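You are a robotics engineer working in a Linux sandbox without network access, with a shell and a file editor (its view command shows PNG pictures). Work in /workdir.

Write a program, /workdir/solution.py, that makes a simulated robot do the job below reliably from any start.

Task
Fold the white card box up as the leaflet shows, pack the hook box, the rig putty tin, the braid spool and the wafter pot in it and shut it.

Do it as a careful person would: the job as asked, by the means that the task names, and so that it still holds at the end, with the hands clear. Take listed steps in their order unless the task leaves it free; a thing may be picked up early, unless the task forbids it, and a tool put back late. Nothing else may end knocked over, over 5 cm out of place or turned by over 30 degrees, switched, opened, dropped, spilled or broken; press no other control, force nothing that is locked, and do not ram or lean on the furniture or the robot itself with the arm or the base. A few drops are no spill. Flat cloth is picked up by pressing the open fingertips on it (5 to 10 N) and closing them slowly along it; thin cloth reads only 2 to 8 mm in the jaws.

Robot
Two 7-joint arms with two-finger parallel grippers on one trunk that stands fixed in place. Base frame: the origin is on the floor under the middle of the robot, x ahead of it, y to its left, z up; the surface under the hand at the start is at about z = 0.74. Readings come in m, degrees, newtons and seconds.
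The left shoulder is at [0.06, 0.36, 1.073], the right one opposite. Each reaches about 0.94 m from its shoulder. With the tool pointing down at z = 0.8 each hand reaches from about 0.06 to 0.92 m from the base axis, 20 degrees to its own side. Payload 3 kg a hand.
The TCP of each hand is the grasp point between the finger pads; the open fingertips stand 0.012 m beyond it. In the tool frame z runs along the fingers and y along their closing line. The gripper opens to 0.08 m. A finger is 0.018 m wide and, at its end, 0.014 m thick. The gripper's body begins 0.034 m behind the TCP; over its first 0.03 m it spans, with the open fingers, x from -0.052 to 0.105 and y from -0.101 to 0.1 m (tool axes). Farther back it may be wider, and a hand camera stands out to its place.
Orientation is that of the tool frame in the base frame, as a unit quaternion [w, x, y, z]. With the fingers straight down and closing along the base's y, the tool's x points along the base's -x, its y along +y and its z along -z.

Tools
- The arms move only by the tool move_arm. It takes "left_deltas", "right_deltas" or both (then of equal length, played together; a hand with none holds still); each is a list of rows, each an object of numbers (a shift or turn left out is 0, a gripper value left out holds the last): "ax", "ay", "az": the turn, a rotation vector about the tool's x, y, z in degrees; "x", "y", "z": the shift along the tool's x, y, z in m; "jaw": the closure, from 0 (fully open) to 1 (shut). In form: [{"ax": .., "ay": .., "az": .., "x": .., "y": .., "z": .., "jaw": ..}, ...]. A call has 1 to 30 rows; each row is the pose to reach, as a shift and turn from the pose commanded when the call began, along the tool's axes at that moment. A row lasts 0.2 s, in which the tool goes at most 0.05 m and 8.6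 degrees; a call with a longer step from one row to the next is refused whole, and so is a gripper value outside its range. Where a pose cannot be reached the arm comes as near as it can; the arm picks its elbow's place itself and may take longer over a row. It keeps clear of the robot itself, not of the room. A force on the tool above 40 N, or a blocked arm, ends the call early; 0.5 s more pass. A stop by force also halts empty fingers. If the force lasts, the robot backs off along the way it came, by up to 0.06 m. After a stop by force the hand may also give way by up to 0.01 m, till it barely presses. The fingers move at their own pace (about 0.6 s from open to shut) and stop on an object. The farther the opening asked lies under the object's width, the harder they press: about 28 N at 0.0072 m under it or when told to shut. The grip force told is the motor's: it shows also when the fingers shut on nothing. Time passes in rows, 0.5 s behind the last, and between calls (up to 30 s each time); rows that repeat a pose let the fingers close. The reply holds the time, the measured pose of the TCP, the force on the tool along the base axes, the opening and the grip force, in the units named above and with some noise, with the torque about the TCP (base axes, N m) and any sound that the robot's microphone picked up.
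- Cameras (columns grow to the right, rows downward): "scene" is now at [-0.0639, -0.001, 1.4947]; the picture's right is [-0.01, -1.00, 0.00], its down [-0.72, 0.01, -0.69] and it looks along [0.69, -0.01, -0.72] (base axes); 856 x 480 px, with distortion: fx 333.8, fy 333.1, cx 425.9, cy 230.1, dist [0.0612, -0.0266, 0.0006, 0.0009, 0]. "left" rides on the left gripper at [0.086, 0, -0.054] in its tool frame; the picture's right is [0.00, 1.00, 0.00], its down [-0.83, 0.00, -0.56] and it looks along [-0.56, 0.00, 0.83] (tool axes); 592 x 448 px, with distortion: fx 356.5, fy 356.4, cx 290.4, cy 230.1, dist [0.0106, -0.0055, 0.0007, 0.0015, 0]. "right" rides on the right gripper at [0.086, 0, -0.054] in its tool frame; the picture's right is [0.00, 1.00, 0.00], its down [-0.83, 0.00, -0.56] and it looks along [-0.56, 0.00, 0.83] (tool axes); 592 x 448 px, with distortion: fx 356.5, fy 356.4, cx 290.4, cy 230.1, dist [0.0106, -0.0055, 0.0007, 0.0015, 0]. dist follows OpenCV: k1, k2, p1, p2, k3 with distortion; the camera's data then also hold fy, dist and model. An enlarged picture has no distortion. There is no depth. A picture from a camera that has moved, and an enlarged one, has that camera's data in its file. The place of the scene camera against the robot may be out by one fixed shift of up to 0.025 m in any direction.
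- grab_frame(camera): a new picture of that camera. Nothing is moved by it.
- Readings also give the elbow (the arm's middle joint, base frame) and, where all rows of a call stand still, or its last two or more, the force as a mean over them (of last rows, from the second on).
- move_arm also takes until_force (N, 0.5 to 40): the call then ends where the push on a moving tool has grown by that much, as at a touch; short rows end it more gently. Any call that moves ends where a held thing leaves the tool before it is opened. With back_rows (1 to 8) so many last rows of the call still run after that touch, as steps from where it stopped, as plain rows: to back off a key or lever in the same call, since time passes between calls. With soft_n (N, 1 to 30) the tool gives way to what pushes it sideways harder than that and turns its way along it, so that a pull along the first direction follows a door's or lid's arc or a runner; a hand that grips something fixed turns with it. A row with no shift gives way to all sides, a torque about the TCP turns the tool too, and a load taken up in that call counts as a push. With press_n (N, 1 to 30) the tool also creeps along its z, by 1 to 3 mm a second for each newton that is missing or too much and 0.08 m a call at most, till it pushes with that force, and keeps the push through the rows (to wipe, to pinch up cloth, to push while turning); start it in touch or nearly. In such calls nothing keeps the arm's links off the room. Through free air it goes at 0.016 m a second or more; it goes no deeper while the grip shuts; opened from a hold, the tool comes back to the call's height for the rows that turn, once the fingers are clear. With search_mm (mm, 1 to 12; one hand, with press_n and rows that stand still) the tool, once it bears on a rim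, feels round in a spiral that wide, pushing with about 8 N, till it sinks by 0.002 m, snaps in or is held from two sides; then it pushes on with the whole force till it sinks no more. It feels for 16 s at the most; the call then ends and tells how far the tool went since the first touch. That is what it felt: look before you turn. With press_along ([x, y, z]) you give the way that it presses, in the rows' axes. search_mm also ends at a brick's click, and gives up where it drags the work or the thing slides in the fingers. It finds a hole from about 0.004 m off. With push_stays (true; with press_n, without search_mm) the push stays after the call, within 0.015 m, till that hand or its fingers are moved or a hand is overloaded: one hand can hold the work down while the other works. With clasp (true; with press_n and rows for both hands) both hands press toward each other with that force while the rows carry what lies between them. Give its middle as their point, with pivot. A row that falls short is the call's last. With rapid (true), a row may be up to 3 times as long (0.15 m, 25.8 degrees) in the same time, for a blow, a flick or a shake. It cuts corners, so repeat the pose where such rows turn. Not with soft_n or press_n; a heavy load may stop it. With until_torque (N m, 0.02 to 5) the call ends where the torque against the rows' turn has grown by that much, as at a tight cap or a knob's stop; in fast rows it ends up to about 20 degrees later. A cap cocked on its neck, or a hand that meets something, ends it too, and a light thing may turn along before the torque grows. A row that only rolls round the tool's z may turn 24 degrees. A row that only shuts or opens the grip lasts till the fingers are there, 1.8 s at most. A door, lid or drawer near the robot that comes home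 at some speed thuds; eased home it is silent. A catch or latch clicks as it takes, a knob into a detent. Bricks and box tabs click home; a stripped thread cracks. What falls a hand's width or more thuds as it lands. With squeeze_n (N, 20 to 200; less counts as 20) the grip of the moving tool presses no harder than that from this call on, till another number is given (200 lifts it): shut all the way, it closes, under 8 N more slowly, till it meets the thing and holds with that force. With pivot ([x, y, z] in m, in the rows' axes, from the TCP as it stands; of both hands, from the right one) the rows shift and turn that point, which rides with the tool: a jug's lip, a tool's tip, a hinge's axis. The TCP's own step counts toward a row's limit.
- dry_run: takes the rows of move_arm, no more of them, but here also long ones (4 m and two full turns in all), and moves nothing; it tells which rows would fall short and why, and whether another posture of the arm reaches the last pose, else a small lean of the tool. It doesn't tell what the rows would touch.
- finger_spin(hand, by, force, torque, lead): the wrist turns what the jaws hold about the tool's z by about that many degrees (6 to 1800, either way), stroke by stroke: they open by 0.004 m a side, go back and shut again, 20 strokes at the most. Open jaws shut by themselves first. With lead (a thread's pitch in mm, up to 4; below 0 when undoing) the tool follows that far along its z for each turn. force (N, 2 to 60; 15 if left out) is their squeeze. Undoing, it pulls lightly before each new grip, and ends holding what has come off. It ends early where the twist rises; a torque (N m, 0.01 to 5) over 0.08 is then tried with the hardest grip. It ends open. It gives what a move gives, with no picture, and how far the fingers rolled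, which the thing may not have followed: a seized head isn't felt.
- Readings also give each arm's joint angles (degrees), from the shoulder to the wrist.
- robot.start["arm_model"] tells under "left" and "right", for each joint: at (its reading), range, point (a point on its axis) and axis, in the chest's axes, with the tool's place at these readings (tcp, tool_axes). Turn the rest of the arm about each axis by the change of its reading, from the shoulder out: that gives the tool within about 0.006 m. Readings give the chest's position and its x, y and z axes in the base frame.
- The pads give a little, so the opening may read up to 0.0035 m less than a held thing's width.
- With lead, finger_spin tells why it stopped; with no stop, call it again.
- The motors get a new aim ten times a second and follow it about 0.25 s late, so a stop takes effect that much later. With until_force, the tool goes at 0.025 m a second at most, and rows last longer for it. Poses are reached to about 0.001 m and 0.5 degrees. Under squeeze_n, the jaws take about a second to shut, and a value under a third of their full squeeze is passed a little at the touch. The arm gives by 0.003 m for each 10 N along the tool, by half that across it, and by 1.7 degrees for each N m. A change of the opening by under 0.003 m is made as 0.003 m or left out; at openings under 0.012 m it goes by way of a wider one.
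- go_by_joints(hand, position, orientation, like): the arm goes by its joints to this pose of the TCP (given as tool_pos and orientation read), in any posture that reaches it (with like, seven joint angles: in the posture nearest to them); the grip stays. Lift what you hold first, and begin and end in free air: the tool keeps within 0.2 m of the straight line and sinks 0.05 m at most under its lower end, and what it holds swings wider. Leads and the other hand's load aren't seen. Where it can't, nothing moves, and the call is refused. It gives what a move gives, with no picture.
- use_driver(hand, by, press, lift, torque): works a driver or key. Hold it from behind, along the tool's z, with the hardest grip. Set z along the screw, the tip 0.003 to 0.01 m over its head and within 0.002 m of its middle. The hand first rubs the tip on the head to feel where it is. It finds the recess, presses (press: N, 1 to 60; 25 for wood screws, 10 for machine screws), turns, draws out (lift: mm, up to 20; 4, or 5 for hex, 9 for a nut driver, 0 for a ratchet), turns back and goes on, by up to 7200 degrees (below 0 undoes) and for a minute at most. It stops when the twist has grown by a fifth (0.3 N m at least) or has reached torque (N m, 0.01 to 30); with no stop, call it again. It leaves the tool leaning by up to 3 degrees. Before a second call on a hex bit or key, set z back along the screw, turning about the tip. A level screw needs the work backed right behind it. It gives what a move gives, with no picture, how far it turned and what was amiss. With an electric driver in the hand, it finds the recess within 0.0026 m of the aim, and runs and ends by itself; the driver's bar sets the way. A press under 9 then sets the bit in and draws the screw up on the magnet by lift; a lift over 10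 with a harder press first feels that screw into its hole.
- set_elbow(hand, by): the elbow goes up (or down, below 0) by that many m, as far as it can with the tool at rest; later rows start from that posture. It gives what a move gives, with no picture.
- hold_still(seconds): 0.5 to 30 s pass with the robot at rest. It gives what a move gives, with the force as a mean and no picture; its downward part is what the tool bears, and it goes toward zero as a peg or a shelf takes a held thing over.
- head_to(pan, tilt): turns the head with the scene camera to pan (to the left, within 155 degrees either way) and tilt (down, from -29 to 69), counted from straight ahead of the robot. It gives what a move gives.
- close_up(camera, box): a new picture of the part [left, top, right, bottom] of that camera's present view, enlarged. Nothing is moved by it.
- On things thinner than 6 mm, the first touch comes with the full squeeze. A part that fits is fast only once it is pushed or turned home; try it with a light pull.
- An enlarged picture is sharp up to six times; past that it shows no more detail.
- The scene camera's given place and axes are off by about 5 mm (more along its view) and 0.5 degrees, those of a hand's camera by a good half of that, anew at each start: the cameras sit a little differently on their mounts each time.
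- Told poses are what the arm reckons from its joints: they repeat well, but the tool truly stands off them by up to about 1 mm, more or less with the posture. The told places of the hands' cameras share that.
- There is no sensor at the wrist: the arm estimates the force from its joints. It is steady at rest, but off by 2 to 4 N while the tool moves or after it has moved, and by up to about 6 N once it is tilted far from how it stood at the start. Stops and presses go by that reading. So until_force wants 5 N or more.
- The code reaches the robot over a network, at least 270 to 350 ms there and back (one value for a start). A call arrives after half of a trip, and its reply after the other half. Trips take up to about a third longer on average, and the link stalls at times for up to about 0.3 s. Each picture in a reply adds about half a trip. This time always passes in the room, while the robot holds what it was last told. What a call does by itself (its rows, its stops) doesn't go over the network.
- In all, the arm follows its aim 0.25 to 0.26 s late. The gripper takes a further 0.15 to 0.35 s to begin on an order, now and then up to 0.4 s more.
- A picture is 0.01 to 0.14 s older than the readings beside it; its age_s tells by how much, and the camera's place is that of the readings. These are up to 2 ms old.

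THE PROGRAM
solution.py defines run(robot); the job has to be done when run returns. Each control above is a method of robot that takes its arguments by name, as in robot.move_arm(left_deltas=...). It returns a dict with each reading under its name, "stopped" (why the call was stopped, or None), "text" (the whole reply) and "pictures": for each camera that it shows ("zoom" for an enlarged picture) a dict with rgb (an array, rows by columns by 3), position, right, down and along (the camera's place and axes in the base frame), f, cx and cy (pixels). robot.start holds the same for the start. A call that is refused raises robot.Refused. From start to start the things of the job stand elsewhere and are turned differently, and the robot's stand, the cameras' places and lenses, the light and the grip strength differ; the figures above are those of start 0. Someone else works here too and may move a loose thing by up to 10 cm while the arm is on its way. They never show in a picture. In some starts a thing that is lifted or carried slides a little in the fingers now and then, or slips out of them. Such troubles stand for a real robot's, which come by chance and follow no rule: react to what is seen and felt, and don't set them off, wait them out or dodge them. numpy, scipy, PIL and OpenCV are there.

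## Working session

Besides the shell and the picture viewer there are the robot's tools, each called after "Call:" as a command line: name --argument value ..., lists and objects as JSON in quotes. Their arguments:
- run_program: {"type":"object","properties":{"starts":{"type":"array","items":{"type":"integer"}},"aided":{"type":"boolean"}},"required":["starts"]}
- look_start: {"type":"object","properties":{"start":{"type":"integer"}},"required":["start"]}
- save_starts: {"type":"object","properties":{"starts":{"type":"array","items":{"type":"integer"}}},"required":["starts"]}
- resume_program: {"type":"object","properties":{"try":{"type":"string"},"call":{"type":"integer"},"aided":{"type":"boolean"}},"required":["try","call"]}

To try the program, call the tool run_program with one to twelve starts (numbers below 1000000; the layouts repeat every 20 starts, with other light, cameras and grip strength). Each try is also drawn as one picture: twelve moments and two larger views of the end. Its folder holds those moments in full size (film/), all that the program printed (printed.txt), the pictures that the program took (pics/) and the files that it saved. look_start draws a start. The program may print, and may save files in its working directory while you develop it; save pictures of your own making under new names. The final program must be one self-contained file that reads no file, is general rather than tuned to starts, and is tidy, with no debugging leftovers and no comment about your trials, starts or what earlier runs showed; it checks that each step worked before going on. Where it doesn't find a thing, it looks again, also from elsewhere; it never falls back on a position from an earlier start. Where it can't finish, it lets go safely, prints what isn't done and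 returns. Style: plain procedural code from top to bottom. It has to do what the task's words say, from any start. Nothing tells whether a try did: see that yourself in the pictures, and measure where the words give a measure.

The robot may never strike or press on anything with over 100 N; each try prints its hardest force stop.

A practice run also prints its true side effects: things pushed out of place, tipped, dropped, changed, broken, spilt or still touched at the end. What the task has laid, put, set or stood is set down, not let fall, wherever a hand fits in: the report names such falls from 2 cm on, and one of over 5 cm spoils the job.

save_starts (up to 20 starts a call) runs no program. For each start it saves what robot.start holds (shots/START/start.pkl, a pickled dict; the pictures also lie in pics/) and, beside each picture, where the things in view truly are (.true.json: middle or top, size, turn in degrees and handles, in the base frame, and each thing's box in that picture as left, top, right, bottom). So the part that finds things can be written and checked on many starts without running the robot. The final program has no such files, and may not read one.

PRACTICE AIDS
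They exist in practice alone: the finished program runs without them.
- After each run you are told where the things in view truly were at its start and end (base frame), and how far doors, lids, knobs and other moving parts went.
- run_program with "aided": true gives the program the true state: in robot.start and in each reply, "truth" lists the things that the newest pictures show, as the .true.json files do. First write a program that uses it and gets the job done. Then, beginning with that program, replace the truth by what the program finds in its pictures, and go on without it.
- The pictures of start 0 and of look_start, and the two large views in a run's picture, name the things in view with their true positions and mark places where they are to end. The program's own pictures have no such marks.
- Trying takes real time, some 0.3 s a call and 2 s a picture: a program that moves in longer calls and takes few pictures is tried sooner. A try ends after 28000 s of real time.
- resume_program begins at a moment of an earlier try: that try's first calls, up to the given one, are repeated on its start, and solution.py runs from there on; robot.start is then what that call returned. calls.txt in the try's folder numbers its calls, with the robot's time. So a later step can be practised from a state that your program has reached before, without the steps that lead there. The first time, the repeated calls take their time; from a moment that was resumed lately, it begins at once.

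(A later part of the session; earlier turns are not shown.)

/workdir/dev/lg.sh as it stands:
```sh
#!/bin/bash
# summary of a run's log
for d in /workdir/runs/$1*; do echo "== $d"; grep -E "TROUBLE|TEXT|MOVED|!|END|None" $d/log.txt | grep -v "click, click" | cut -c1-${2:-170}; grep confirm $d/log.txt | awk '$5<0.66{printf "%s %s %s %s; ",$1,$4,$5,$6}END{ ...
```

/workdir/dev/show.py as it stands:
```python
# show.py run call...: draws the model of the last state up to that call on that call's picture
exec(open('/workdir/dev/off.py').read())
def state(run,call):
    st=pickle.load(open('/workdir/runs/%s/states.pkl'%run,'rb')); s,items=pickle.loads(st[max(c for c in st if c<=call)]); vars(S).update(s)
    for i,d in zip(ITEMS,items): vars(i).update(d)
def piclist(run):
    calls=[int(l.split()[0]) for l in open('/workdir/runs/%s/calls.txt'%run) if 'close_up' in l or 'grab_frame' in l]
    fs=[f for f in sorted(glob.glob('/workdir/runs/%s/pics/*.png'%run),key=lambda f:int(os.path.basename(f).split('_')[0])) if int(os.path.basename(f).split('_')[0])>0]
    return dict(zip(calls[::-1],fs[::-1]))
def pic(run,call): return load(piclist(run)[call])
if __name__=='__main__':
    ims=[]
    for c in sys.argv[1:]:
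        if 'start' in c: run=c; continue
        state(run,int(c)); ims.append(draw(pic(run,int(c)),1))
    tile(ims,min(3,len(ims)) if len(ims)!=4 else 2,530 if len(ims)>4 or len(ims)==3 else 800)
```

```bash
cd /workdir; dev/lg.sh 080 150; grep -h slide runs/080*/log.txt | cut -c1-70
```

```text
== /workdir/runs/080_start103
[360] MOVED white card box [ 0.  9. -1.] in move_arm ['shut_lid', 'shut_box']
[360] MOVED hook box [0. 8. 0.] in move_arm ['shut_lid', 'shut_box']
[360] MOVED rig putty tin [0. 8. 0.] in move_arm ['shut_lid', 'shut_box']
[360] MOVED braid spool [0. 9. 0.] in move_arm ['shut_lid', 'shut_box']
[360] MOVED wafter pot [0. 9. 0.] in move_arm ['shut_lid', 'shut_box']
[363] MOVED white card box [-1. 17.  0.] in move_arm ['shut_lid', 'shut_box']
[363] MOVED hook box [-1. 16.  0.] in move_arm ['shut_lid', 'shut_box']
[363] MOVED rig putty tin [-1. 16.  0.] in move_arm ['shut_lid', 'shut_box']
[363] MOVED braid spool [-1. 17.  0.] in move_arm ['shut_lid', 'shut_box']
[363] MOVED wafter pot [ 0. 15.  0.] in move_arm ['shut_lid', 'shut_box']
[376] LOOK t=971 [494.1  24.8 -89.5] err [1.1 0.8 0.5] sup 0.98 back=88 lid=95 flap=87 be+=86(90!) w+=95 be-=86(90!) w-=95
[376] END cpu 31
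[302] 76 0.50 put_in; 

== /workdir/runs/080_start106
[232] LOOK t=616 [461.6 143.3 -89.7] err [-1.4 -1.7  0.3] sup 0.93 be+=85 w+=94 be-=86 w-=90(93!)
[361] MOVED white card box [-1.  8.  0.] in move_arm ['shut_lid', 'shut_box']
[361] MOVED hook box [0. 8. 0.] in move_arm ['shut_lid', 'shut_box']
[361] MOVED rig putty tin [0. 7. 0.] in move_arm ['shut_lid', 'shut_box']
[361] MOVED braid spool [0. 7. 0.] in move_arm ['shut_lid', 'shut_box']
[361] MOVED wafter pot [0. 7. 0.] in move_arm ['shut_lid', 'shut_box']
[364] MOVED white card box [-2. 15.  0.] in move_arm ['shut_lid', 'shut_box']
[364] MOVED hook box [-1. 14.  0.] in move_arm ['shut_lid', 'shut_box']
[364] MOVED rig putty tin [-2. 14.  0.] in move_arm ['shut_lid', 'shut_box']
[364] MOVED braid spool [-2. 15.  0.] in move_arm ['shut_lid', 'shut_box']
[364] MOVED wafter pot [-1. 15.  0.] in move_arm ['shut_lid', 'shut_box']
[369] TEXT stopped in row 10 (right hand): the force on the tool passed its limit at 42 N (the readings are from after th
[369] TROUBLE stopped in row 10 (right hand): the force on the tool passed its limit at 42 N (
[381] TROUBLE the box cannot be made out
[384] END cpu 35


== /workdir/runs/080_start108
[353] MOVED hook box [-3. -6.  0.] in move_arm ['shut_lid', 'shut_box']
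[356] MOVED white card box [ -2. -11.   0.] in move_arm ['shut_lid', 'shut_box']
[356] MOVED hook box [ -2. -10.   0.] in move_arm ['shut_lid', 'shut_box']
[356] MOVED rig putty tin [ -2. -11.   0.] in move_arm ['shut_lid', 'shut_box']
[356] MOVED braid spool [ -2. -12.   0.] in move_arm ['shut_lid', 'shut_box']
[356] MOVED wafter pot [ -1. -11.   0.] in move_arm ['shut_lid', 'shut_box']
[369] LOOK t=967 [540.6 -17.   89.7] err [-0.4  1.  -0.3] sup 0.96 back=88 lid=95 flap=87 be+=86(90!) w+=94 be-=86 w-=94
[369] END cpu 30
[278] 106 0.62 put_in; [315] 77 0.52 put_in; 

== /workdir/runs/080_start109
[359] MOVED white card box [-1. 11.  0.] in move_arm ['shut_lid', 'shut_box']
[359] MOVED hook box [-1. 11.  0.] in move_arm ['shut_lid', 'shut_box']
[359] MOVED rig putty tin [-1. 11.  0.] in move_arm ['shut_lid', 'shut_box']
[359] MOVED braid spool [-1. 11.  0.] in move_arm ['shut_lid', 'shut_box']
[359] MOVED wafter pot [-1. 11.  0.] in move_arm ['shut_lid', 'shut_box']
[372] LOOK t=958 [538.5  17.4 -89.7] err [-0.5  0.4  0.3] sup 0.97 back=88 lid=95 flap=87 be+=86 w+=93 be-=86(90!) w-=96
[372] END cpu 27
[337] 113 0.63 put_in; 

== /workdir/runs/080_start111
[17] item survey scene braid spool None err ([0.811, 0.128, 0.749], 'dz 0', '')
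[20] item hunt scene braid spool None err ([0.811, 0.128, 0.749], 'dz 0', '')
[292] item stays_put right hook box None err ([0.608, -0.677, 0.749], 'dz 0', '')
[309] item put_in right hook box None err ([0.506, -0.04, 0.814], 'dz 0', '')
[397] LOOK t=1035 [544.3   8.9 -89.9] err [1.3 0.9 0.1] sup 0.95 back=88 lid=96 flap=87 be+=86(90!) w+=93 be-=86 w-=97
[397] END cpu 26
[328] 76 0.38 put_in; 
[226] 0.89; [257] 0.87; [337] 0.89; [355] 0.88; [373] 0.88; 
== /workdir/runs/080_start112
[352] item put_in left wafter pot None err ([0.53, 0.039, 0.819], 'dz 1', '')
[371] MOVED white card box [-1. -8.  0.] in move_arm ['shut_lid', 'shut_box']
[371] MOVED hook box [-3. -9.  0.] in move_arm ['shut_lid', 'shut_box']
[371] MOVED rig putty tin [-1. -8.  0.] in move_arm ['shut_lid', 'shut_box']
[371] MOVED braid spool [-1. -7.  0.] in move_arm ['shut_lid', 'shut_box']
[371] MOVED wafter pot [-3. -7.  0.] in move_arm ['shut_lid', 'shut_box']
[374] MOVED white card box [ -1. -13.   0.] in move_arm ['shut_lid', 'shut_box']
[374] MOVED hook box [ -1. -13.   0.] in move_arm ['shut_lid', 'shut_box']
[374] MOVED rig putty tin [ -2. -13.   0.] in move_arm ['shut_lid', 'shut_box']
[374] MOVED braid spool [ -1. -14.   0.] in move_arm ['shut_lid', 'shut_box']
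[374] MOVED wafter pot [ -1. -13.   0.] in move_arm ['shut_lid', 'shut_box']
[387] LOOK t=968 [492.7 -22.2  90.6] err [ 0.7 -0.2 -0.4] sup 0.97 back=88 lid=96 flap=87 be+=86(90!) w+=95 be-=86(90!) w-=94
[387] END cpu 30
[333] 74 0.47 put_in; 

[362] slide 12.1 err [ 0.6  1.1 -0.5] lid 68 flap 61 fron=90 top=82 in
[363] slide 9.7 err [ 0.  -1.5  0.5] lid 69 flap 60 fron=90 top=82 inn
[355] slide 7.9 err [-0.8  0.5 -0.6] lid 69 flap 61 fron=90 top=81 inn
[358] slide 5.9 err [-0.1  0.1  0.4] lid 69 flap 61 fron=90 top=84 inn
[385] slide 4.0 err [0.5 0.8 0. ] lid 70 flap 62 fron=90 top=81 inne=9
[373] slide 10.3 err [ 0.9 -0.2 -0.3] lid 69 flap 61 fron=90 top=85 in
```

```bash
cd /workdir; for s in 106 103 111; do echo == $s; grep -E "shut_lid|slide" runs/080_start$s/log.txt | grep -v MOVED | cut -c1-190 | tail -13 | head -12; done; tail -14 runs/080_start106/log.txt | cut -c1-170; python3 dev/show.py 080_start106 377 379 381 080_start111 292 309 080_start112 352
```

```text
== 106
[354]   press_front_wall<shut_lid F [  0. -84.  73.] F[ 1. -0.  2.] o40  
[355]   press_front_wall<shut_lid F [  0. -84.  63.] F[ 3. -1. 16.] o40  
[358]   shut_lid<shut_box F [  0. -84.  63.] F[ 3.  0. 16.] o40 L [  0. 331.  43.] F[1. 0. 1.] o80  
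[360]   shut_lid<shut_box F [  0. -84.  63.] F[ 3. -1. 15.] o40 L [  0.  32. 120.] F[0. 2. 0.] o80  back=90 lid=48
[361]   shut_lid<shut_box F [  -0. -183.   71.] F[1. 3. 1.] o50 box[0 -9 -0] lid=46
[362]   shut_lid<shut_box L [-0. 13. 95.] F[-0.  0.  2.] o80 box[0 -11 -0] lid=68 be+=90 be-=90
[363] slide 9.7 err [ 0.  -1.5  0.5] lid 69 flap 60 fron=90 top=82 inne=98 back=90 lid=68 flap=61 be+=90 w+=96 be-=90 w-=93
[364]   shut_lid<shut_box L [-0. 62. 54.] F[1. 1. 1.] o80 box[2 -17 0] lid=64
[365]   shut_lid<shut_box F [   0. -133.   70.] F[-0. -1. -0.] o50 L [-0. 62. 55.] F[1. 1. 1.] o80 box[2 -17 0] 
[366]   shut_lid<shut_box F [ -2. -92.  67.] F[  2. -23.   6.] o50 L [-2. 68. 58.] F[ 2. 17.  7.] o78 box[-0 -16 -1] back=84 lid=68 flap=81
[367]   shut_lid<shut_box F [ -3. -93.  65.] F[  1. -26.   2.] o50 L [-2. 68. 58.] F[ 9. 24. 29.] o80 box[-0 -16 -1] 
[368]   shut_lid<shut_box F [  -0. -118.   75.] F[ 1. -5. -4.] o50 L [-2. 62. 55.] F[ 3.  8. 23.] o80 box[-0 -16 0] back=88 flap=50
== 103
[354]   press_front_wall<shut_lid F [ -0. -83.  62.] F[ 3. -1. 17.] o40  
[357]   shut_lid<shut_box F [ -0. -83.  62.] F[ 2.  1. 18.] o40 L [  0. 333.  40.] F[-0. -1.  2.] o80  flap=66
[359]   shut_lid<shut_box F [ -0. -83.  62.] F[ 1.  2. 16.] o40 L [  0.  33. 121.] F[-1.  0.  3.] o80  back=90 lid=48 flap=62
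[360]   shut_lid<shut_box F [   0. -183.   71.] F[-1.  2.  0.] o50 box[1 -9 -0] lid=46
[361]   shut_lid<shut_box L [-0. 13. 95.] F[-0.  0.  2.] o80 box[1 -11 1] lid=68 be+=90 be-=90
[362] slide 12.1 err [ 0.6  1.1 -0.5] lid 68 flap 61 fron=90 top=82 inne=98 back=90 lid=68 flap=62 be+=90 w+=96 be-=90 w-=93
[363]   shut_lid<shut_box L [-0. 62. 55.] F[-1. -0.  4.] o80 box[1 -16 0] lid=63
[364]   shut_lid<shut_box F [   0. -133.   70.] F[-2. -0. -0.] o50 L [ 0. 62. 54.] F[-1. -0.  5.] o80 box[1 -16 0] lid=64
[365]   shut_lid<shut_box F [ -1. -90.  66.] F[  0. -21.   7.] o50 L [-1. 67. 57.] F[ 0. 14. 10.] o79 box[0 -16 -1] back=84 lid=68 flap=88
[366]   shut_lid<shut_box F [ -0. -86.  64.] F[-0. -1. -2.] o50 L [-1. 61. 48.] F[ 0.  3. 10.] o80 box[0 -14 -1] back=87 lid=78 flap=123
[367]   shut_lid<shut_box F [  -0. -115.   76.] F[-0.  2. -1.] o50 L [-0. 60. 46.] F[-1.  0.  4.] o80 box[0 -14 -1] lid=81 flap=92
[368]   shut_lid<shut_box L [-0. 59. 33.] F[-1. -1.  6.] o80 box[1 -13 -1] lid=94 flap=85
== 111
[377]   press_front_wall<shut_lid F [ -0. -84.  62.] F[-0. -1. 10.] o40  
[380]   shut_lid<shut_box F [ -0. -84.  62.] F[-0. -1. 10.] o40 L [  0. 333.  40.] F[-1.  0.  0.] o80  
[382]   shut_lid<shut_box F [ -0. -84.  62.] F[-0. -1. 10.] o40 L [  1.  32. 121.] F[-2.  0.  2.] o80  back=90 lid=48
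[383]   shut_lid<shut_box F [  -0. -183.   71.] F[-1. -1.  1.] o50  
[384]   shut_lid<shut_box L [-0. 13. 95.] F[-4. -1.  2.] o80 box[1 -3 0] lid=69 be-=90
[385] slide 4.0 err [0.5 0.8 0. ] lid 70 flap 62 fron=90 top=81 inne=98 back=90 lid=69 flap=62 w+=95 s-=90 be-=90 w-=94
[386]   shut_lid<shut_box L [ 0. 62. 55.] F[-1. -1.  3.] o80 box[2 -3 -0] be+=90
[387]   shut_lid<shut_box F [  -0. -133.   70.] F[-0.  0.  1.] o50 L [ 0. 62. 55.] F[-1. -0.  2.] o80 box[2 -3 -0] 
[388]   shut_lid<shut_box F [ -1. -86.  63.] F[-2. -2. -1.] o50 L [-0. 63. 58.] F[2. 2. 8.] o80 box[1 -4 -0] lid=65 flap=98
[389]   shut_lid<shut_box F [ -1. -86.  64.] F[-1. -3.  0.] o50 L [-0. 61. 47.] F[0. 2. 5.] o80 box[1 -4 -0] back=88 lid=80 flap=113
[390]   shut_lid<shut_box F [   0. -115.   76.] F[-0.  0.  1.] o50 L [ 0. 60. 46.] F[-0. -1.  3.] o80 box[1 -4 -0] back=87 lid=83 flap=92
[391]   shut_lid<shut_box L [-0. 59. 34.] F[-0.  1.  4.] o80 box[1 -4 -0] lid=94 flap=86
[364]   shut_lid<shut_box L [-0. 62. 54.] F[1. 1. 1.] o80 box[2 -17 0] lid=64
[365]   shut_lid<shut_box F [   0. -133.   70.] F[-0. -1. -0.] o50 L [-0. 62. 55.] F[1. 1. 1.] o80 box[2 -17 0] 
[366]   shut_lid<shut_box F [ -2. -92.  67.] F[  2. -23.   6.] o50 L [-2. 68. 58.] F[ 2. 17.  7.] o78 box[-0 -16 -1] back=84 lid=68 flap=81
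[367]   shut_lid<shut_box F [ -3. -93.  65.] F[  1. -26.   2.] o50 L [-2. 68. 58.] F[ 9. 24. 29.] o80 box[-0 -16 -1] 
[368]   shut_lid<shut_box F [  -0. -118.   75.] F[ 1. -5. -4.] o50 L [-2. 62. 55.] F[ 3.  8. 23.] o80 box[-0 -16 0] back=88 flap=50
[369] TEXT stopped in row 10 (right hand): the force on the tool passed its limit at 42 N (the readings are from after th
[369]   shut_lid<shut_box L [-2. 63. 53.] F[2. 1. 4.] o80 box[1 -16 -1] 
[369] TROUBLE stopped in row 10 (right hand): the force on the tool passed its limit at 42 N (
[370]   set_gap<back_off F [  -0. -121.   74.] F[ 1.  0. -1.] o60 L [-3. 64. 53.] F[1. 1. 4.] o80 box[1 -16 -1] lid=69
[371]   back_off<back_off F [  -0. -134.  112.] F[2. 1. 0.] o60 L [-3. 64. 53.] F[1. 1. 2.] o80 box[1 -16 -1] 
[372]   set_gap<back_off L [-3. 64. 53.] F[0. 1. 2.] o80 box[1 -16 -1] 
[373]   back_off<back_off L [-3. 88. 85.] F[ 2. -1. -1.] o80 box[1 -16 -1] back=76 lid=51 be+=88
[381] TROUBLE the box cannot be made out
[384] END cpu 35
```

View /tmp/m.png

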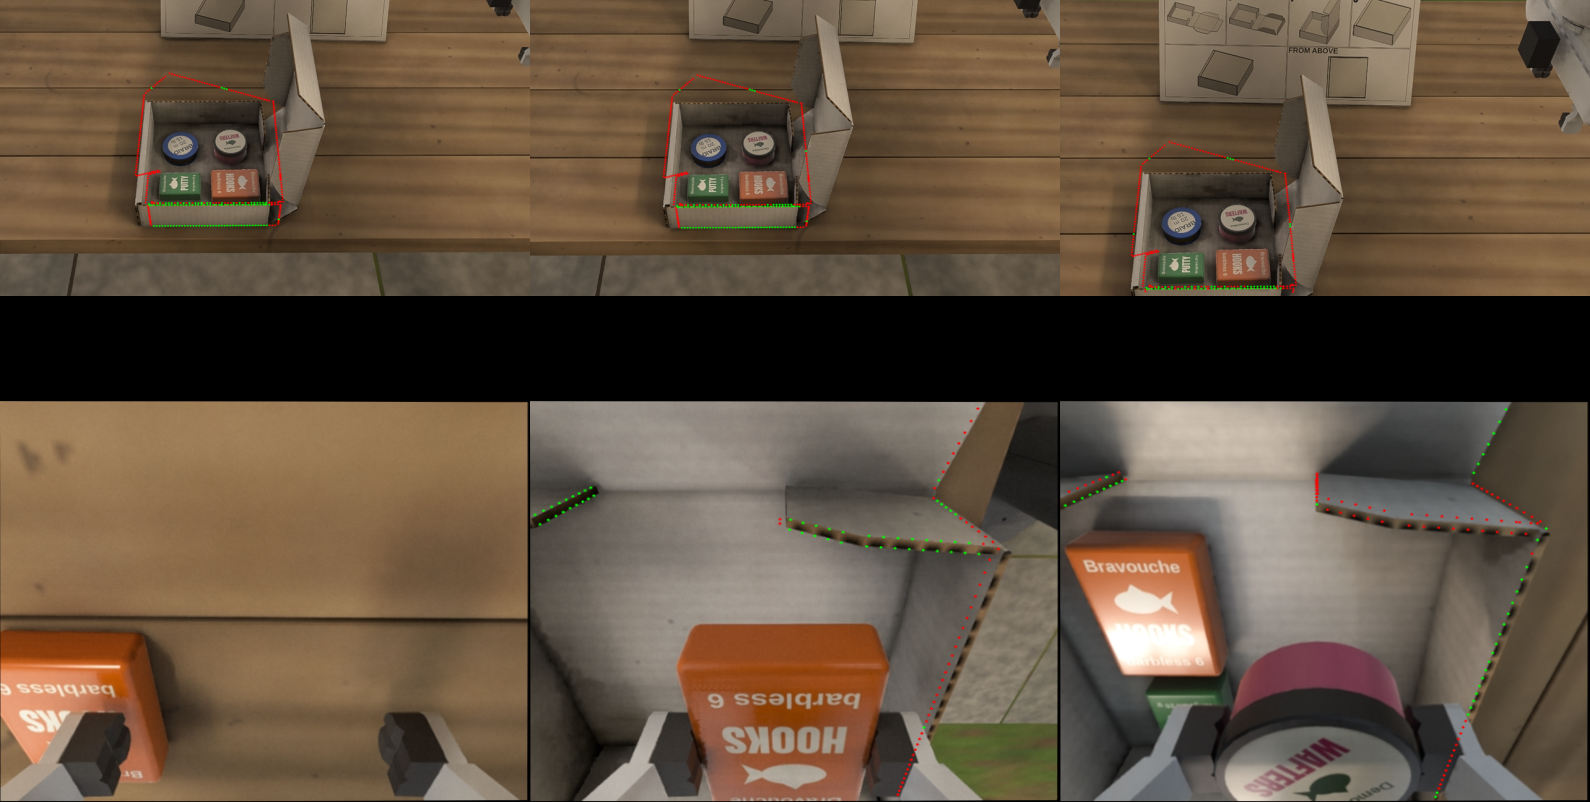

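```bash
cd /workdir/src; wc -l *.py; cat a_head.py b_move.py
```

```text
   89 a_head.py
  117 b_move.py
   78 c_model.py
  163 d_see.py
  412 e_items.py
    6 ed.py
  358 f_fold.py
   76 g_run.py
   11 res.py
   29 x_collect.py
   93 x_debug.py
 1432 total
"""Folds the card mailer box, packs the four tackle items into it and shuts it.

Lengths are in mm and angles in degrees.  Table coordinates are the robot's base
axes with z = 0 on the table top.  Box coordinates have their origin under the
middle of the box's base, u toward the robot, v toward the lid and z up.
"""
from itertools import product
from types import SimpleNamespace

import cv2
import numpy as np
from scipy.optimize import least_squares
from scipy.spatial.transform import Rotation

TABLE = np.array([0, 0, 740.0])
U, V, Z = np.eye(3)
SIDE = {'left': 1, 'right': -1}
HOME_JOINTS = [-92.2, 41.8, 88.7, 144.1, -57.5, 52.2, -50.1]
FINGER_END = 12      # how far the fingertips stand beyond the TCP
FINGER_HALF = 8.6    # half the width of a fingertip
FINGER_THICK = 13.3

# An item's colour is given as seen from the table's: a range of directions in the
# plane of (log red/green, log blue/green), and how far off it lies at least.
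ITEMS = [
    SimpleNamespace(name='hook box', width=50, length=70, height=18, label=0, hues=(-85, 25), vivid=0.18,
                    least_area=700, slot=(37, 39)),
    SimpleNamespace(name='rig putty tin', width=40, length=60, height=18, label=0, hues=(153, 227), vivid=0.33,
                    least_area=500, slot=(36, -39)),
    SimpleNamespace(name='braid spool', width=54, length=54, height=18, label=19, hues=(83, 150), vivid=0.5,
                    least_area=300, slot=(-35, -38)),
    SimpleNamespace(name='wafter pot', width=52, length=52, height=26, label=23, hues=(12, 77), vivid=0.3,
                    least_area=80, slot=(-36, 38)),
]

S = SimpleNamespace()  # the robot, its last reply and what is known of the scene


class Trouble(Exception):
    """A move or a check did not go as planned."""


# ---------------------------------------------------------------- geometry

def cos_sin(angle):
    return np.cos(np.radians(angle)), np.sin(np.radians(angle))


def unit(vector):
    return np.asarray(vector, float) / np.linalg.norm(vector)


def turned(axis, angle):
    return Rotation.from_rotvec(unit(axis) * angle, degrees=True).as_matrix()


def steps(first, last, size):
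    return np.linspace(first, last, int(np.ceil(abs(last - first) / size)) + 1)


def box_axes(heading):
    """The axes u, v, z as columns, for a box whose lid points along the heading."""
    c, s = cos_sin(heading)
    return np.array([[-s * S.lid_side, c, 0], [c * S.lid_side, s, 0], [0, 0, 1]])


def on_table(point):
    return np.append(S.place[:2], 0) + box_axes(S.place[2]) @ point


def in_box(point):
    return box_axes(S.place[2]).T @ (point - np.append(S.place[:2], 0))


def pointing(camera, lean=0, toward=None):
    """Tool axes with the fingers down and the hand camera on the given side.

    The wrist leans toward the camera's side, or toward another given one."""
    x = unit(camera)
    upright = np.stack([x, np.cross(x, Z), -Z], axis=1)
    return turned(np.cross(Z, x if toward is None else toward), lean) @ upright


def at(point, axes, gap=None, touch=(0, 0, FINGER_END)):
    """The pose that puts the tool's point `touch` at a point, all in box coordinates."""
    tool = box_axes(S.place[2]) @ axes
    return on_table(point) - tool @ touch, tool @ np.diag([1, -S.lid_side, 1]), gap


# ---------------------------------------------------------------- moving the arms
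# A pose is (position, tool axes, gap between the jaws or None to keep it).

def measured(hand):
    w, x, y, z = S.reply[hand + '_orientation']
    position = np.array(S.reply[hand + '_tool_pos']) * 1000 - TABLE
    return position, Rotation.from_quat([x, y, z, w]).as_matrix(), None


def opening(hand):
    return S.reply[hand + '_opening'] * 1000


def force(hand):
    return np.array(S.reply[hand + '_wrist_force'])


def off_aim(hand):
    return np.linalg.norm(measured(hand)[0] - S.aim[hand][0])


def wait(seconds):
    S.reply = S.robot.hold_still(seconds=seconds)


def subdivide(start, way, step, turn=8):
    path = []
    for end in way:
        shift = end[0] - start[0]
        spin = Rotation.from_matrix(start[1].T @ end[1]).as_rotvec()
        count = max(1, int(np.ceil(max(np.linalg.norm(shift) / step,
                                       np.degrees(np.linalg.norm(spin)) / turn) - 1e-6)))
        for part in np.arange(1, count + 1) / count:
            axes = start[1] @ Rotation.from_rotvec(spin * part).as_matrix()
            path.append((start[0] + shift * part, axes, end[2]))
        start = end
    return path


def as_rows(hand, path):
    origin, axes, _ = S.aim[hand]
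    rows = []
    for position, tool, gap in path:
        shift = axes.T @ (position - origin) / 1000
        spin = Rotation.from_matrix(axes.T @ tool).as_rotvec(degrees=True)
        row = dict(zip(('x', 'y', 'z', 'ax', 'ay', 'az'), map(float, (*shift, *spin))))
        if gap is not None:
            row['jaw'] = float(np.clip(1 - gap / 80, 0, 1))
        rows.append(row)
    return rows


def move(ways, step=30, **options):
    """Takes each given hand through its list of poses, by at most `step` a row."""
    paths = {hand: subdivide(S.aim[hand], way, step) for hand, way in ways.items()}
    length = max(map(len, paths.values()))
    for first in range(0, length, 30):
        parts = {hand: (path + path[-1:] * (length - len(path)))[first:first + 30]
                 for hand, path in paths.items()}
        S.reply = S.robot.move_arm(
            **{hand + '_deltas': as_rows(hand, part) for hand, part in parts.items()}, **options)
        S.clicks += S.reply['text'].count('click')
        S.aim.update({hand: part[-1] for hand, part in parts.items()})
        if S.reply['stopped']:
            S.aim = {hand: measured(hand) for hand in SIDE}
            raise Trouble(S.reply['stopped'])
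        for hand in parts:
            if off_aim(hand) > (3 if hand + ' hand out of reach' in S.reply['text'] else 20):
                S.aim[hand] = measured(hand)
                raise Trouble(f'the {hand} hand fell short of its aim')


def go(hand, way, step=30, **options):
    move({hand: way}, step, **options)


def shifted(hand, shift, gap=None):
    return S.aim[hand][0] + shift, S.aim[hand][1], gap


def set_gap(hand, gap):
    go(hand, [shifted(hand, 0, gap)] * 5)


def wrist_turn(hand, axes):
    """The camera's bearing, counted so that it never passes the wrist's stop."""
    bearing = np.degrees(np.arctan2(axes[1, 0], axes[0, 0]))
    return SIDE[hand] * ((SIDE[hand] * bearing + 115) % 360 - 115)


def travel(goals, height=110):
    """Takes hands up, across with the fingertips at the height, and down to their goals."""
    up, across = {}, {}
    for hand, (position, axes, gap) in goals.items():
        start, start_axes, _ = S.aim[hand]
        first, last = (np.append(p[:2], max(p[2], height + FINGER_END)) for p in (start, position))
        a, b = wrist_turn(hand, start_axes), wrist_turn(hand, axes)
        halfway = ((first + last) / 2, pointing((*cos_sin((a + b) / 2), 0)), gap)
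        up[hand] = [(first, start_axes, None)] * 2
        across[hand] = [halfway] * bool(abs(a - b) > 100) + [(last, axes, gap)]
    move({hand: up[hand] + across[hand] for hand in goals}, 40)
    if any(goal[0][2] < S.aim[hand][0][2] for hand, goal in goals.items()):
        move({hand: [goal] for hand, goal in goals.items()}, 10)


def park(*hands):
    """Takes hands out of the scene camera's view of the box, into the home posture."""
    homes = {hand: (np.array([500, 360 * SIDE[hand], S.overhead + FINGER_END]), pointing(V * SIDE[hand]), 80)
             for hand in hands or SIDE}
    travel(homes, S.overhead)
    for hand, (position, axes, _) in homes.items():
        if np.abs(np.subtract(S.reply[hand + '_joint angles'], HOME_JOINTS)).max() > 6 or off_aim(hand) > 2:
            x, y, z, w = Rotation.from_matrix(axes).as_quat().tolist()
            S.reply = S.robot.go_by_joints(hand=hand, position=((position + TABLE) / 1000).tolist(),
                                           orientation=[w, x, y, z], like=HOME_JOINTS)
```

```bash
cd /workdir/src; cat f_fold.py g_run.py
```

```text
# ---------------------------------------------------------------- moving the box

def glide(grips, goal, step):
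    """Moves hands that are fixed to the box, given as {hand: (point, axes)}, till it is at the goal."""
    ways = {hand: [] for hand in grips}
    distance = np.linalg.norm((goal - S.place) * [1, 1, 4])
    for S.place in [*np.linspace(S.place, goal, int(distance / step) + 3)[1:], goal, goal]:
        for hand, (point, axes) in grips.items():
            ways[hand].append(at(point, axes))
    move(ways)


def drag(goal):
    """Slides the box with fingertips pressed on both its flat ends."""
    grips = {S.front: (np.array([0, -150, -2]), pointing(-V)), S.back: (np.array([0, 240, -2]), pointing(V))}
    travel({hand: at(point + 95 * Z, axes, 30) for hand, (point, axes) in grips.items()})
    confirm(grab(S.front))
    for height, step in ((12, 20), (0, 3)):
        move({hand: [at(point + height * Z, axes)] for hand, (point, axes) in grips.items()}, step)
    glide(grips, goal, 10)
    move({hand: [shifted(hand, 20 * Z)] for hand in grips})


def tow(goal):
    """Slides the box by its far side wall."""
    point, axes = np.array([-97, -20, 32]), pointing(-V, 12)
    travel({S.front: at(point + 75 * Z, axes, 44)})
    confirm(grab(S.front))
    go(S.front, [at(point + 35 * Z, axes)], 15)
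    go(S.front, [at(point, axes)], 8)
    set_gap(S.front, 0)
    glide({S.front: (point, axes)}, goal, 15)
    set_gap(S.front, 40)
    go(S.front, [shifted(S.front, 45 * Z)])


def lid_angle():
    return S.fold['back'] + S.fold['lid']


def bring(goal):
    for _ in range(7):
        if (abs(goal - S.place) < (10, 18, 3.5)).all() or lid_angle() > 60:
            return
        (tow if S.fold['front'] > 20 else drag)(goal)
        park()
        look()
    raise Trouble('the box does not slide to its place')


# ---------------------------------------------------------------- bending a flat panel up

def low_corner(axes, outward=None, gap=14):
    """The fingertips' lowest edge; with a panel's outward direction, where they touch that panel."""
    x = -FINGER_HALF * np.sign(np.round(axes[2, 0], 2))
    y = 0 if outward is None else -(FINGER_THICK + gap / 2) * np.sign(axes[:, 1] @ outward)
    return np.array([x, y, FINGER_END])


def hold_down(hand, spot, camera, depth=8, lean=0, gap=80):
    """Pins a flat part of the box to the table with both fingertips."""
    axes, point = pointing(camera, lean), np.append(spot, 3)
    touch = low_corner(axes)
    travel({hand: at(point + 95 * Z, axes, gap, touch)})
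    confirm(grab(hand))
    go(hand, [at(point + 10 * Z, axes, None, touch)], 15)
    # the arm yields outward under load, so the aim goes toward the shoulder as well as down
    inward = box_axes(S.place[2]).T @ unit(to_shoulder(hand, on_table(point)))
    go(hand, [at(p, axes, None, touch) for p in (point, point + depth * (0.4 * inward - Z))], 3)


def crack(hand, hinge, outward, length, axes):
    """Raises a flat panel enough to get a finger under it, by pushing on its cut edge and lifting."""
    touch, hinge, grip = low_corner(axes, outward), np.append(hinge, 0), 7

    def pose(reach, height, gap=None):
        return at(hinge + outward * reach + Z * height, axes, gap, touch)

    travel({hand: pose(length + 7, 6, 14)}, 90)
    for first, last, low in ((0, 30, -0.5), (6, 54, 1.5)):
        c0, s0 = cos_sin(first)
        if first == 0:
            way = [pose(length + 5, z) for z in (3, 1.8, 0.9, 0.2, low)]
            way += [pose(length - push, low) for push in np.arange(-3.7, grip, 1.3)]
        else:
            way = [pose(length * c0 - push, low) for push in (-8, -4, 0, grip / 2)]
        for angle in steps(first, last, 6):
            c, s = cos_sin(angle)
            way.append(pose(length * c - grip + 0.05 * angle, length * (s - s0) + low))
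        go(hand, way + [pose(length * c, length * (s - s0) - 5), pose(length + 8, 4)], 12)


def crease(hand, hinge, outward, length, axes, peak, spread=14):
    """Bends a raised panel over to the peak angle and holds it there, so that it stays about half as far.

    The jaws open to the spread on the way, which keeps the hand's body away from the other hand."""
    def pose(angle, under=True):
        gap = np.interp(angle, (40, 90), (14, spread)) if under else spread
        c, s = cos_sin(angle)
        reach = length - 8 - 5 * min(angle / 45, 1)
        point = np.append(hinge, 1.5) + outward * (reach * c + 1.5 * s) + Z * (reach * s - 1.5 * c * (angle > 90))
        return at(point, axes, gap, low_corner(axes, outward, gap))

    outside = at(np.append(hinge, 5) + outward * (length + 12), axes, 14, low_corner(axes, outward))
    if S.aim[hand][0][2] > 100:
        travel({hand: outside}, 90)
    go(hand, [outside])
    go(hand, [pose(angle) for angle in steps(0, peak, 5)], 6)
    wait(6)
    go(hand, [pose(angle, False) for angle in steps(peak, 0.4 * peak, 5)], 6)


def stronger(hinge, peak, wanted, limit):
    """The angle to bend a crease to: the usual one at first, then as its rest angle asks for."""
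    if hinge in S.peak and S.fold[hinge] > 0.4 * S.peak[hinge]:
        peak = S.peak[hinge] * wanted / S.fold[hinge]
    S.peak[hinge] = min(peak, limit)
    return S.peak[hinge]


# ---------------------------------------------------------------- the leaflet's steps

def raise_side(s):
    side, axes = ('side', s), pointing(-V, 15)
    hold_down(S.back, (-35 * s, 70), -U * s, depth=9, lean=0 if s > 0 else -8)
    if S.fold[side] < 20:
        crack(S.front, (96.5 * s, -10), U * s, 53, axes)
    crease(S.front, (92.5 * s, -75), U * s, 53, axes, stronger(side, 160, 88, 172))
    S.fold[side] = 87


def turn_ears(part):
    """Pinches both ears of one end in turn and swings them in."""
    end, hand, other = (-1, S.front, S.back) if part == 'front ear' else (1, S.back, S.front)
    hold_down(other, (0, 200 if end < 0 else -150), -V * end)
    for s in (1, -1):
        ear = (part, s)
        if S.fold[ear] > 76:
            continue

        def pose(angle, gap=None, out=0):
            c, sine = cos_sin(angle)
            along = V * end * c - U * s * sine
            return at(np.array([(97.5 + out) * s, 88.2 * end, 30]) + 44 * along, pointing(along), gap)

        first, peak = max(S.fold[ear], 0), stronger(ear, 146, 86, 160)
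        travel({hand: pose(first, 40, 4)}, 80)
        go(hand, [pose(first, 0, 2)] + [pose(first, 0)] * 4)
        go(hand, [pose(angle) for angle in steps(first, peak, 7.5)])
        wait(5)
        go(hand, [pose(angle) for angle in steps(peak, 0.6 * peak, 7.5)])
        set_gap(hand, 30)
        go(hand, [shifted(hand, 45 * Z)])
        S.fold[ear] = 85


def raise_front():
    """Lifts the front wall, still in line with its inner wall, by the tabs' edge and creases it."""
    axes, length = pointing(U), 112

    def pose(v, z, gap=None):
        return at((0, v - 91.5, z), axes, gap, low_corner(axes, -V))

    hold_down(S.back, (0, 35), V, lean=15)
    travel({S.front: pose(-length - 7, 6, 14)})
    if S.fold['front'] < 12:
        go(S.front, [pose(-length - 5, -0.5)], 1.3)
        for push in (2, 3.5, 5, 6.5, 8, 9.5):
            go(S.front, [pose(push - length, -0.5)], 1.3)
            if force(S.front) @ box_axes(S.place[2])[:, 1] < -10.5:
                break
        go(S.front, [pose(push + 3 * s - length * c, length * s - 0.5) for c, s in map(cos_sin, range(3, 46, 3))], 7)
        wait(3)
        go(S.front, [pose(-90, 55), pose(-120, 20)], 8)
    arc = [pose(-108 * c, 95 * s) for c, s in map(cos_sin, steps(12, 88, 11))]
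    go(S.front, arc, 6)
    wait(5)
    go(S.front, arc[:2:-1] + [pose(-110, 70)], 12)
    S.fold.update({'front': 45, 'top': 3})


def roll_over():
    """Rolls the inner wall over the front ears and ends with the jaws astride both walls."""
    axes = pointing(U)

    def pose(v, z, gap=None):
        return at((0, v - 91.5, z), axes, gap, low_corner(axes, -V, 52))

    hold_down(S.back, (0, 200), V)
    travel({S.front: pose(-118, 40, 52)}, 130)
    first = np.clip(S.fold['front'] - 15, 20, 45)
    go(S.front, [pose(-101 * c - 1.5 * s, 1.5 + 101 * s - 1.5 * c) for c, s in map(cos_sin, steps(first, 90, 5))], 8)
    go(S.front, [pose(np.interp(angle, (25, 65), (1.8, -3)) + 48 * s - 1.5 * c, 54.5 + 48 * c + 1.5 * s)
                 for angle in range(5, 91, 5) for c, s in [cos_sin(angle)]], 3)
    go(S.front, [pose(17.2 + 27.8 * c + 1.5 * s + angle / 30, 54.5 - 27.8 * s + 1.5 * c)
                 for angle in range(5, 71, 5) for c, s in [cos_sin(angle)]], 1.2)
    go(S.front, [at((0, v, z), axes, gap) for v, z, gap in np.linspace((-93.5, 28, 48), (-79.5, 17, 29), 6)], 2)
    go(S.back, [shifted(S.back, 30 * Z)])
    click_tabs()


def click_tabs():
    """Squeezes the two front walls together and presses the tabs into their slots with the palm."""
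    def astride(z, gap):
        try:
            go(S.front, [at((0, -86, z), pointing(U), gap)] * 4, 3)
        except Trouble:
            pass  # the wall gives way between the fingers, which can end a move early

    S.clicks = 0
    for snug, low in ((8.5, 2), (8, 0.5), (9, -1), (7.5, -1), (8.5, -3), (7, -3), (9.5, -4)):
        for _ in range(6):
            astride(17, 0)
            closed = opening(S.front)
            astride(17, max(closed + 5, 16))
            if closed < 10:
                break
        # the jaws only just close on the walls, so that these can slide down between them
        for z, gap in ((17, snug), (low, snug), (low + 1, 16), (17, 16)):
            astride(z, gap)
        if S.clicks:
            S.locked = {'front': 89.5, 'top': 85, 'inner': 94.5}
            S.locked.update({(part, s): 89.5 for part in ('side', 'front ear') for s in (1, -1)})
            S.fold.update(S.locked)
            break
    set_gap(S.front, 30)
    go(S.front, [shifted(S.front, 60 * Z)])


def raise_wing(s):
    wing, axes = ('wing', s), pointing(V, 18)
    hold_down(S.front, (-5 * s, 185), -V, depth=11, lean=20, gap=66)
    if S.fold[wing] < 20:
        crack(S.back, (91.9 * s, 255), U * s, 46, axes)
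    crease(S.back, (89 * s, 260), U * s, 46, axes, stronger(wing, 162, 94, 174), spread=70)
    S.fold[wing] = 94


def raise_flap():
    """The flap is left well short of square: its spring against the front wall keeps the lid shut."""
    axes = pointing(-U, 15)
    hold_down(S.front, (0, 195), -V, depth=11, lean=20)
    if S.fold['flap'] < 20:
        crack(S.back, (-38, 317.5), V, 45, axes)
    crease(S.back, (-38, 315), V, 45, axes, stronger('flap', 108, 62, 135))
    S.fold['flap'] = 62


def press_front_wall(lean):
    """Pins the box by the top of its front wall, with the hand leaning away from the lid."""
    axes, point = pointing(-V, lean), np.array([0, -90, 56])
    touch = low_corner(axes)
    travel({S.front: at(point + 60 * Z, axes, 40, touch)})
    confirm(grab(S.front))
    go(S.front, [at(point + 12 * Z, axes, None, touch)], 12)
    go(S.front, [at(point + height * Z, axes, None, touch) for height in (2, -4)], 3)


def raise_back():
    """Pinches the flap and swings the lid and the back wall up as one."""
    flap = S.fold['flap'] + 4
    level = pointing(U, 90 - flap, toward=V)

    def pose(angle, gap=None, off=21, short=0):
        turn = turned(U, angle)
        point = np.array([0, 91.5, 1.5]) + turn @ (V * (226 - short) - level[:, 2] * (off - FINGER_END))
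        return at(point, turn @ level, gap)

    first = S.fold['back']
    press_front_wall(30)
    travel({S.back: pose(first, 40, 72)}, S.overhead)
    go(S.back, [pose(first, off=33)], 8)
    set_gap(S.back, 0)
    S.overhead = 260
    go(S.back, [pose(angle, off=33, short=min(angle / 10, 1)) for angle in steps(first, 85, 3)])
    wait(4)
    go(S.back, [pose(angle, off=33) for angle in steps(85, 34, 5)])
    set_gap(S.back, 40)
    go(S.back, [pose(34, off=82)])
    go(S.front, [shifted(S.front, 40 * Z)])
    S.fold['back'] = 31


def lid_point(angle, reach=152, off=0):
    """A point on the outside of the lid, so far from its hinge and off its face.

    The angle is that of the lid to the table: the back wall comes up first, then the lid turns on it."""
    (c, s), (back_c, back_s) = cos_sin(angle), cos_sin(min(angle, 90))
    return np.array([0, 91.5 + 53.1 * back_c + reach * c + (1.5 + off) * s,
                     1.5 + 53.1 * back_s + reach * s - (1.5 + off) * c])


def on_lid(angle, point, lean):
    """The pose of the open hand with one fingertip at a point of the lid and the other toward its hinge."""
    axes, (c, s) = pointing(U, lean, toward=V), cos_sin(angle)
    touch = min(((0, -y * np.sign(axes[1, 1]), FINGER_END) for y in (40, 40 + FINGER_THICK)),
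                key=lambda corner: (0, s, -c) @ axes @ corner)
    return at(point, axes, 80, touch)


def pushing(angle, reach=None):
    """Near the lid's free end, where it takes little force."""
    point = lid_point(angle, reach or np.interp(angle, (45, 100, 140), (158, 150, 140)))
    return on_lid(angle, point, np.interp(angle, (15, 35, 125, 170), (35, 45, 45, 0)))


def bracing(angle, off=0):
    """Near the lid's hinge, with the other finger behind the back wall."""
    point = lid_point(angle, 66, off)
    return on_lid(angle, point, np.degrees(np.arccos((93.5 - point[1]) / 80)))


def follow_slide():
    """With the lid held half shut, finds the box again: the lid's spring may have slid it."""
    def score(slide):
        S.place = start - slide * box_axes(start[2])[:, 1]
        S.fold.update({'back': 90, 'lid': 69.5 - 0.17 * slide})
        return support(view, PANELS, 2.1).mean()

    view, start = enlarge(on_table((0, 80, 50)), 780), S.place
    score(max(range(-8, 46, 2), key=score))
    fit([view], ['lid', 'flap'])


def shut_lid():
    """Swings the lid over with one hand while the other pushes the flap in behind the front wall."""
    def before_flap(v, z):
        return at((0, v, z), pointing(-V, 20), 50, (-FINGER_HALF, 0, FINGER_END))

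    away = box_axes(S.place[2]) @ (0, -30, 12)
    if lid_angle() < 160:
        lid_axes, lid_origin = frames()['lid']
        first = max(a for a in range(14, 139)
                    if a == 14 or (lid_origin - on_table(lid_point(a))) @ lid_axes[:, 2] > 35)
        if lid_angle() < 125:
            press_front_wall(40)
        else:
            travel({S.front: before_flap(-175, 74)}, S.overhead)
        travel({S.back: pushing(first, 215)}, S.overhead)
        go(S.back, [pushing(first)], 10)
        go(S.back, [pushing(angle) for angle in steps(first, 139, 3)])
        go(S.front, [shifted(S.front, away), before_flap(-175, 74)])
        go(S.back, [pushing(angle) for angle in steps(139, 160, 3)])
        follow_slide()
        go(S.back, [pushing(160), pushing(160, 66), pushing(160, 66), bracing(160)], 10)
        go(S.front, [before_flap(-125, 73)], 10)
        go(S.front, [before_flap(v, z) for v, z in ((-110, 73), (-100, 72), (-90, 68), (-83, 67), (-77, 67))], 3)
        go(S.back, [bracing(angle) for angle in steps(160, 170, 1)])
        go(S.front, [shifted(S.front, away)], 5)
    else:
        travel({S.back: pushing(150, 66)}, S.overhead)
        go(S.back, [bracing(160), bracing(170)], 5)
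    go(S.back, [bracing(angle) for angle in steps(170, 180, 1)] + [bracing(180, -off) for off in (1, 2, 3, 3, 3)])
    wait(3)
    go(S.back, [bracing(180, off) for off in (0, 4, 8, 12, 20, 40, 60)])
    S.fold.update({'back': 89, 'lid': 92, 'flap': 87})


# ---------------------------------------------------------------- the job

def carry_out(what, place, action, wanted, *guesses):
    """Does one step with the box at this place, till its hinges are seen at no less than the wanted angles."""
    for _ in range(5):
        try:
            clear_way()
            bring(place)
            action()
        except Trouble as trouble:
            back_off(trouble)
        park()
        look(*guesses)
        if all(S.fold[hinge] >= angle for hinge, angle in wanted.items()):
            return
    raise Trouble(f'could not {what}')


def fold_box():
    middle, aside = first_place(), work_place(140)
    for s in (1, -1):
        carry_out('raise a side', middle, lambda: raise_side(s), {('side', s): 79},
                  {('side', s): (0, 112), ('front ear', s): (-36, 6), ('back ear', s): (-36, 6)})
    for part in ('front ear', 'back ear'):
        carry_out(f'turn the {part}s in', middle, lambda: turn_ears(part), {(part, 1): 76, (part, -1): 76},
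                  {(part, 1): (-40, 125)}, {(part, -1): (-40, 125)})
    carry_out('raise the front wall', middle, raise_front, {'front': 30}, {'front': (0, 80)})
    carry_out('lock the front wall', middle, roll_over, {'inner': 90}, {'front': (20, 90)})
    for s in (1, -1):
        carry_out('raise a wing', aside, lambda: raise_wing(s), {('wing', s): 88}, {('wing', s): (0, 112)})
    carry_out('raise the flap', aside, raise_flap, {'flap': 54}, {'flap': (0, 110)})
    carry_out('raise the back wall', work_place(0, 120), raise_back, {'back': 22}, {'back': (0, 90), 'lid': (-8, 16)})


def pack_items():
    for item in ITEMS:
        for _ in range(6):
            try:
                bring(work_place(0, 120))
                put_in(item)
            except Trouble as trouble:
                back_off(trouble)
            park()
            look()
            if item.packed:
                break
        else:
            raise Trouble(f'could not pack the {item.name}')


def shut_box():
    carry_out('shut the lid', work_place(0, 120), shut_lid, {'back': 85, 'lid': 86},
              {'back': (17, 89), 'lid': (-4, 92)})


def run(robot):
    S.robot, S.reply, S.clicks, S.overhead = robot, robot.start, 0, 148
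    S.aim = {hand: measured(hand) for hand in SIDE}
    S.mount = {camera: np.zeros(6) for camera in ('scene', *SIDE)}
    S.fold, S.locked, S.peak, S.wood = dict.fromkeys(PANELS, 0), {}, {}, {}
    for item in ITEMS:
        item.place, item.packed = np.zeros(3), False
    stages = [('finding the things', survey), ('folding the box', fold_box),
              ('packing the items', pack_items), ('shutting the lid', shut_box)]
    try:
        park()
        while stages:
            stages[0][1]()
            stages.pop(0)
        print('The box is folded, packed and shut.')
    except (Trouble, robot.Refused) as trouble:
        print(f'Not done: {", ".join(name for name, _ in stages)} ({trouble}).')
        back_off(trouble)
        park()
```

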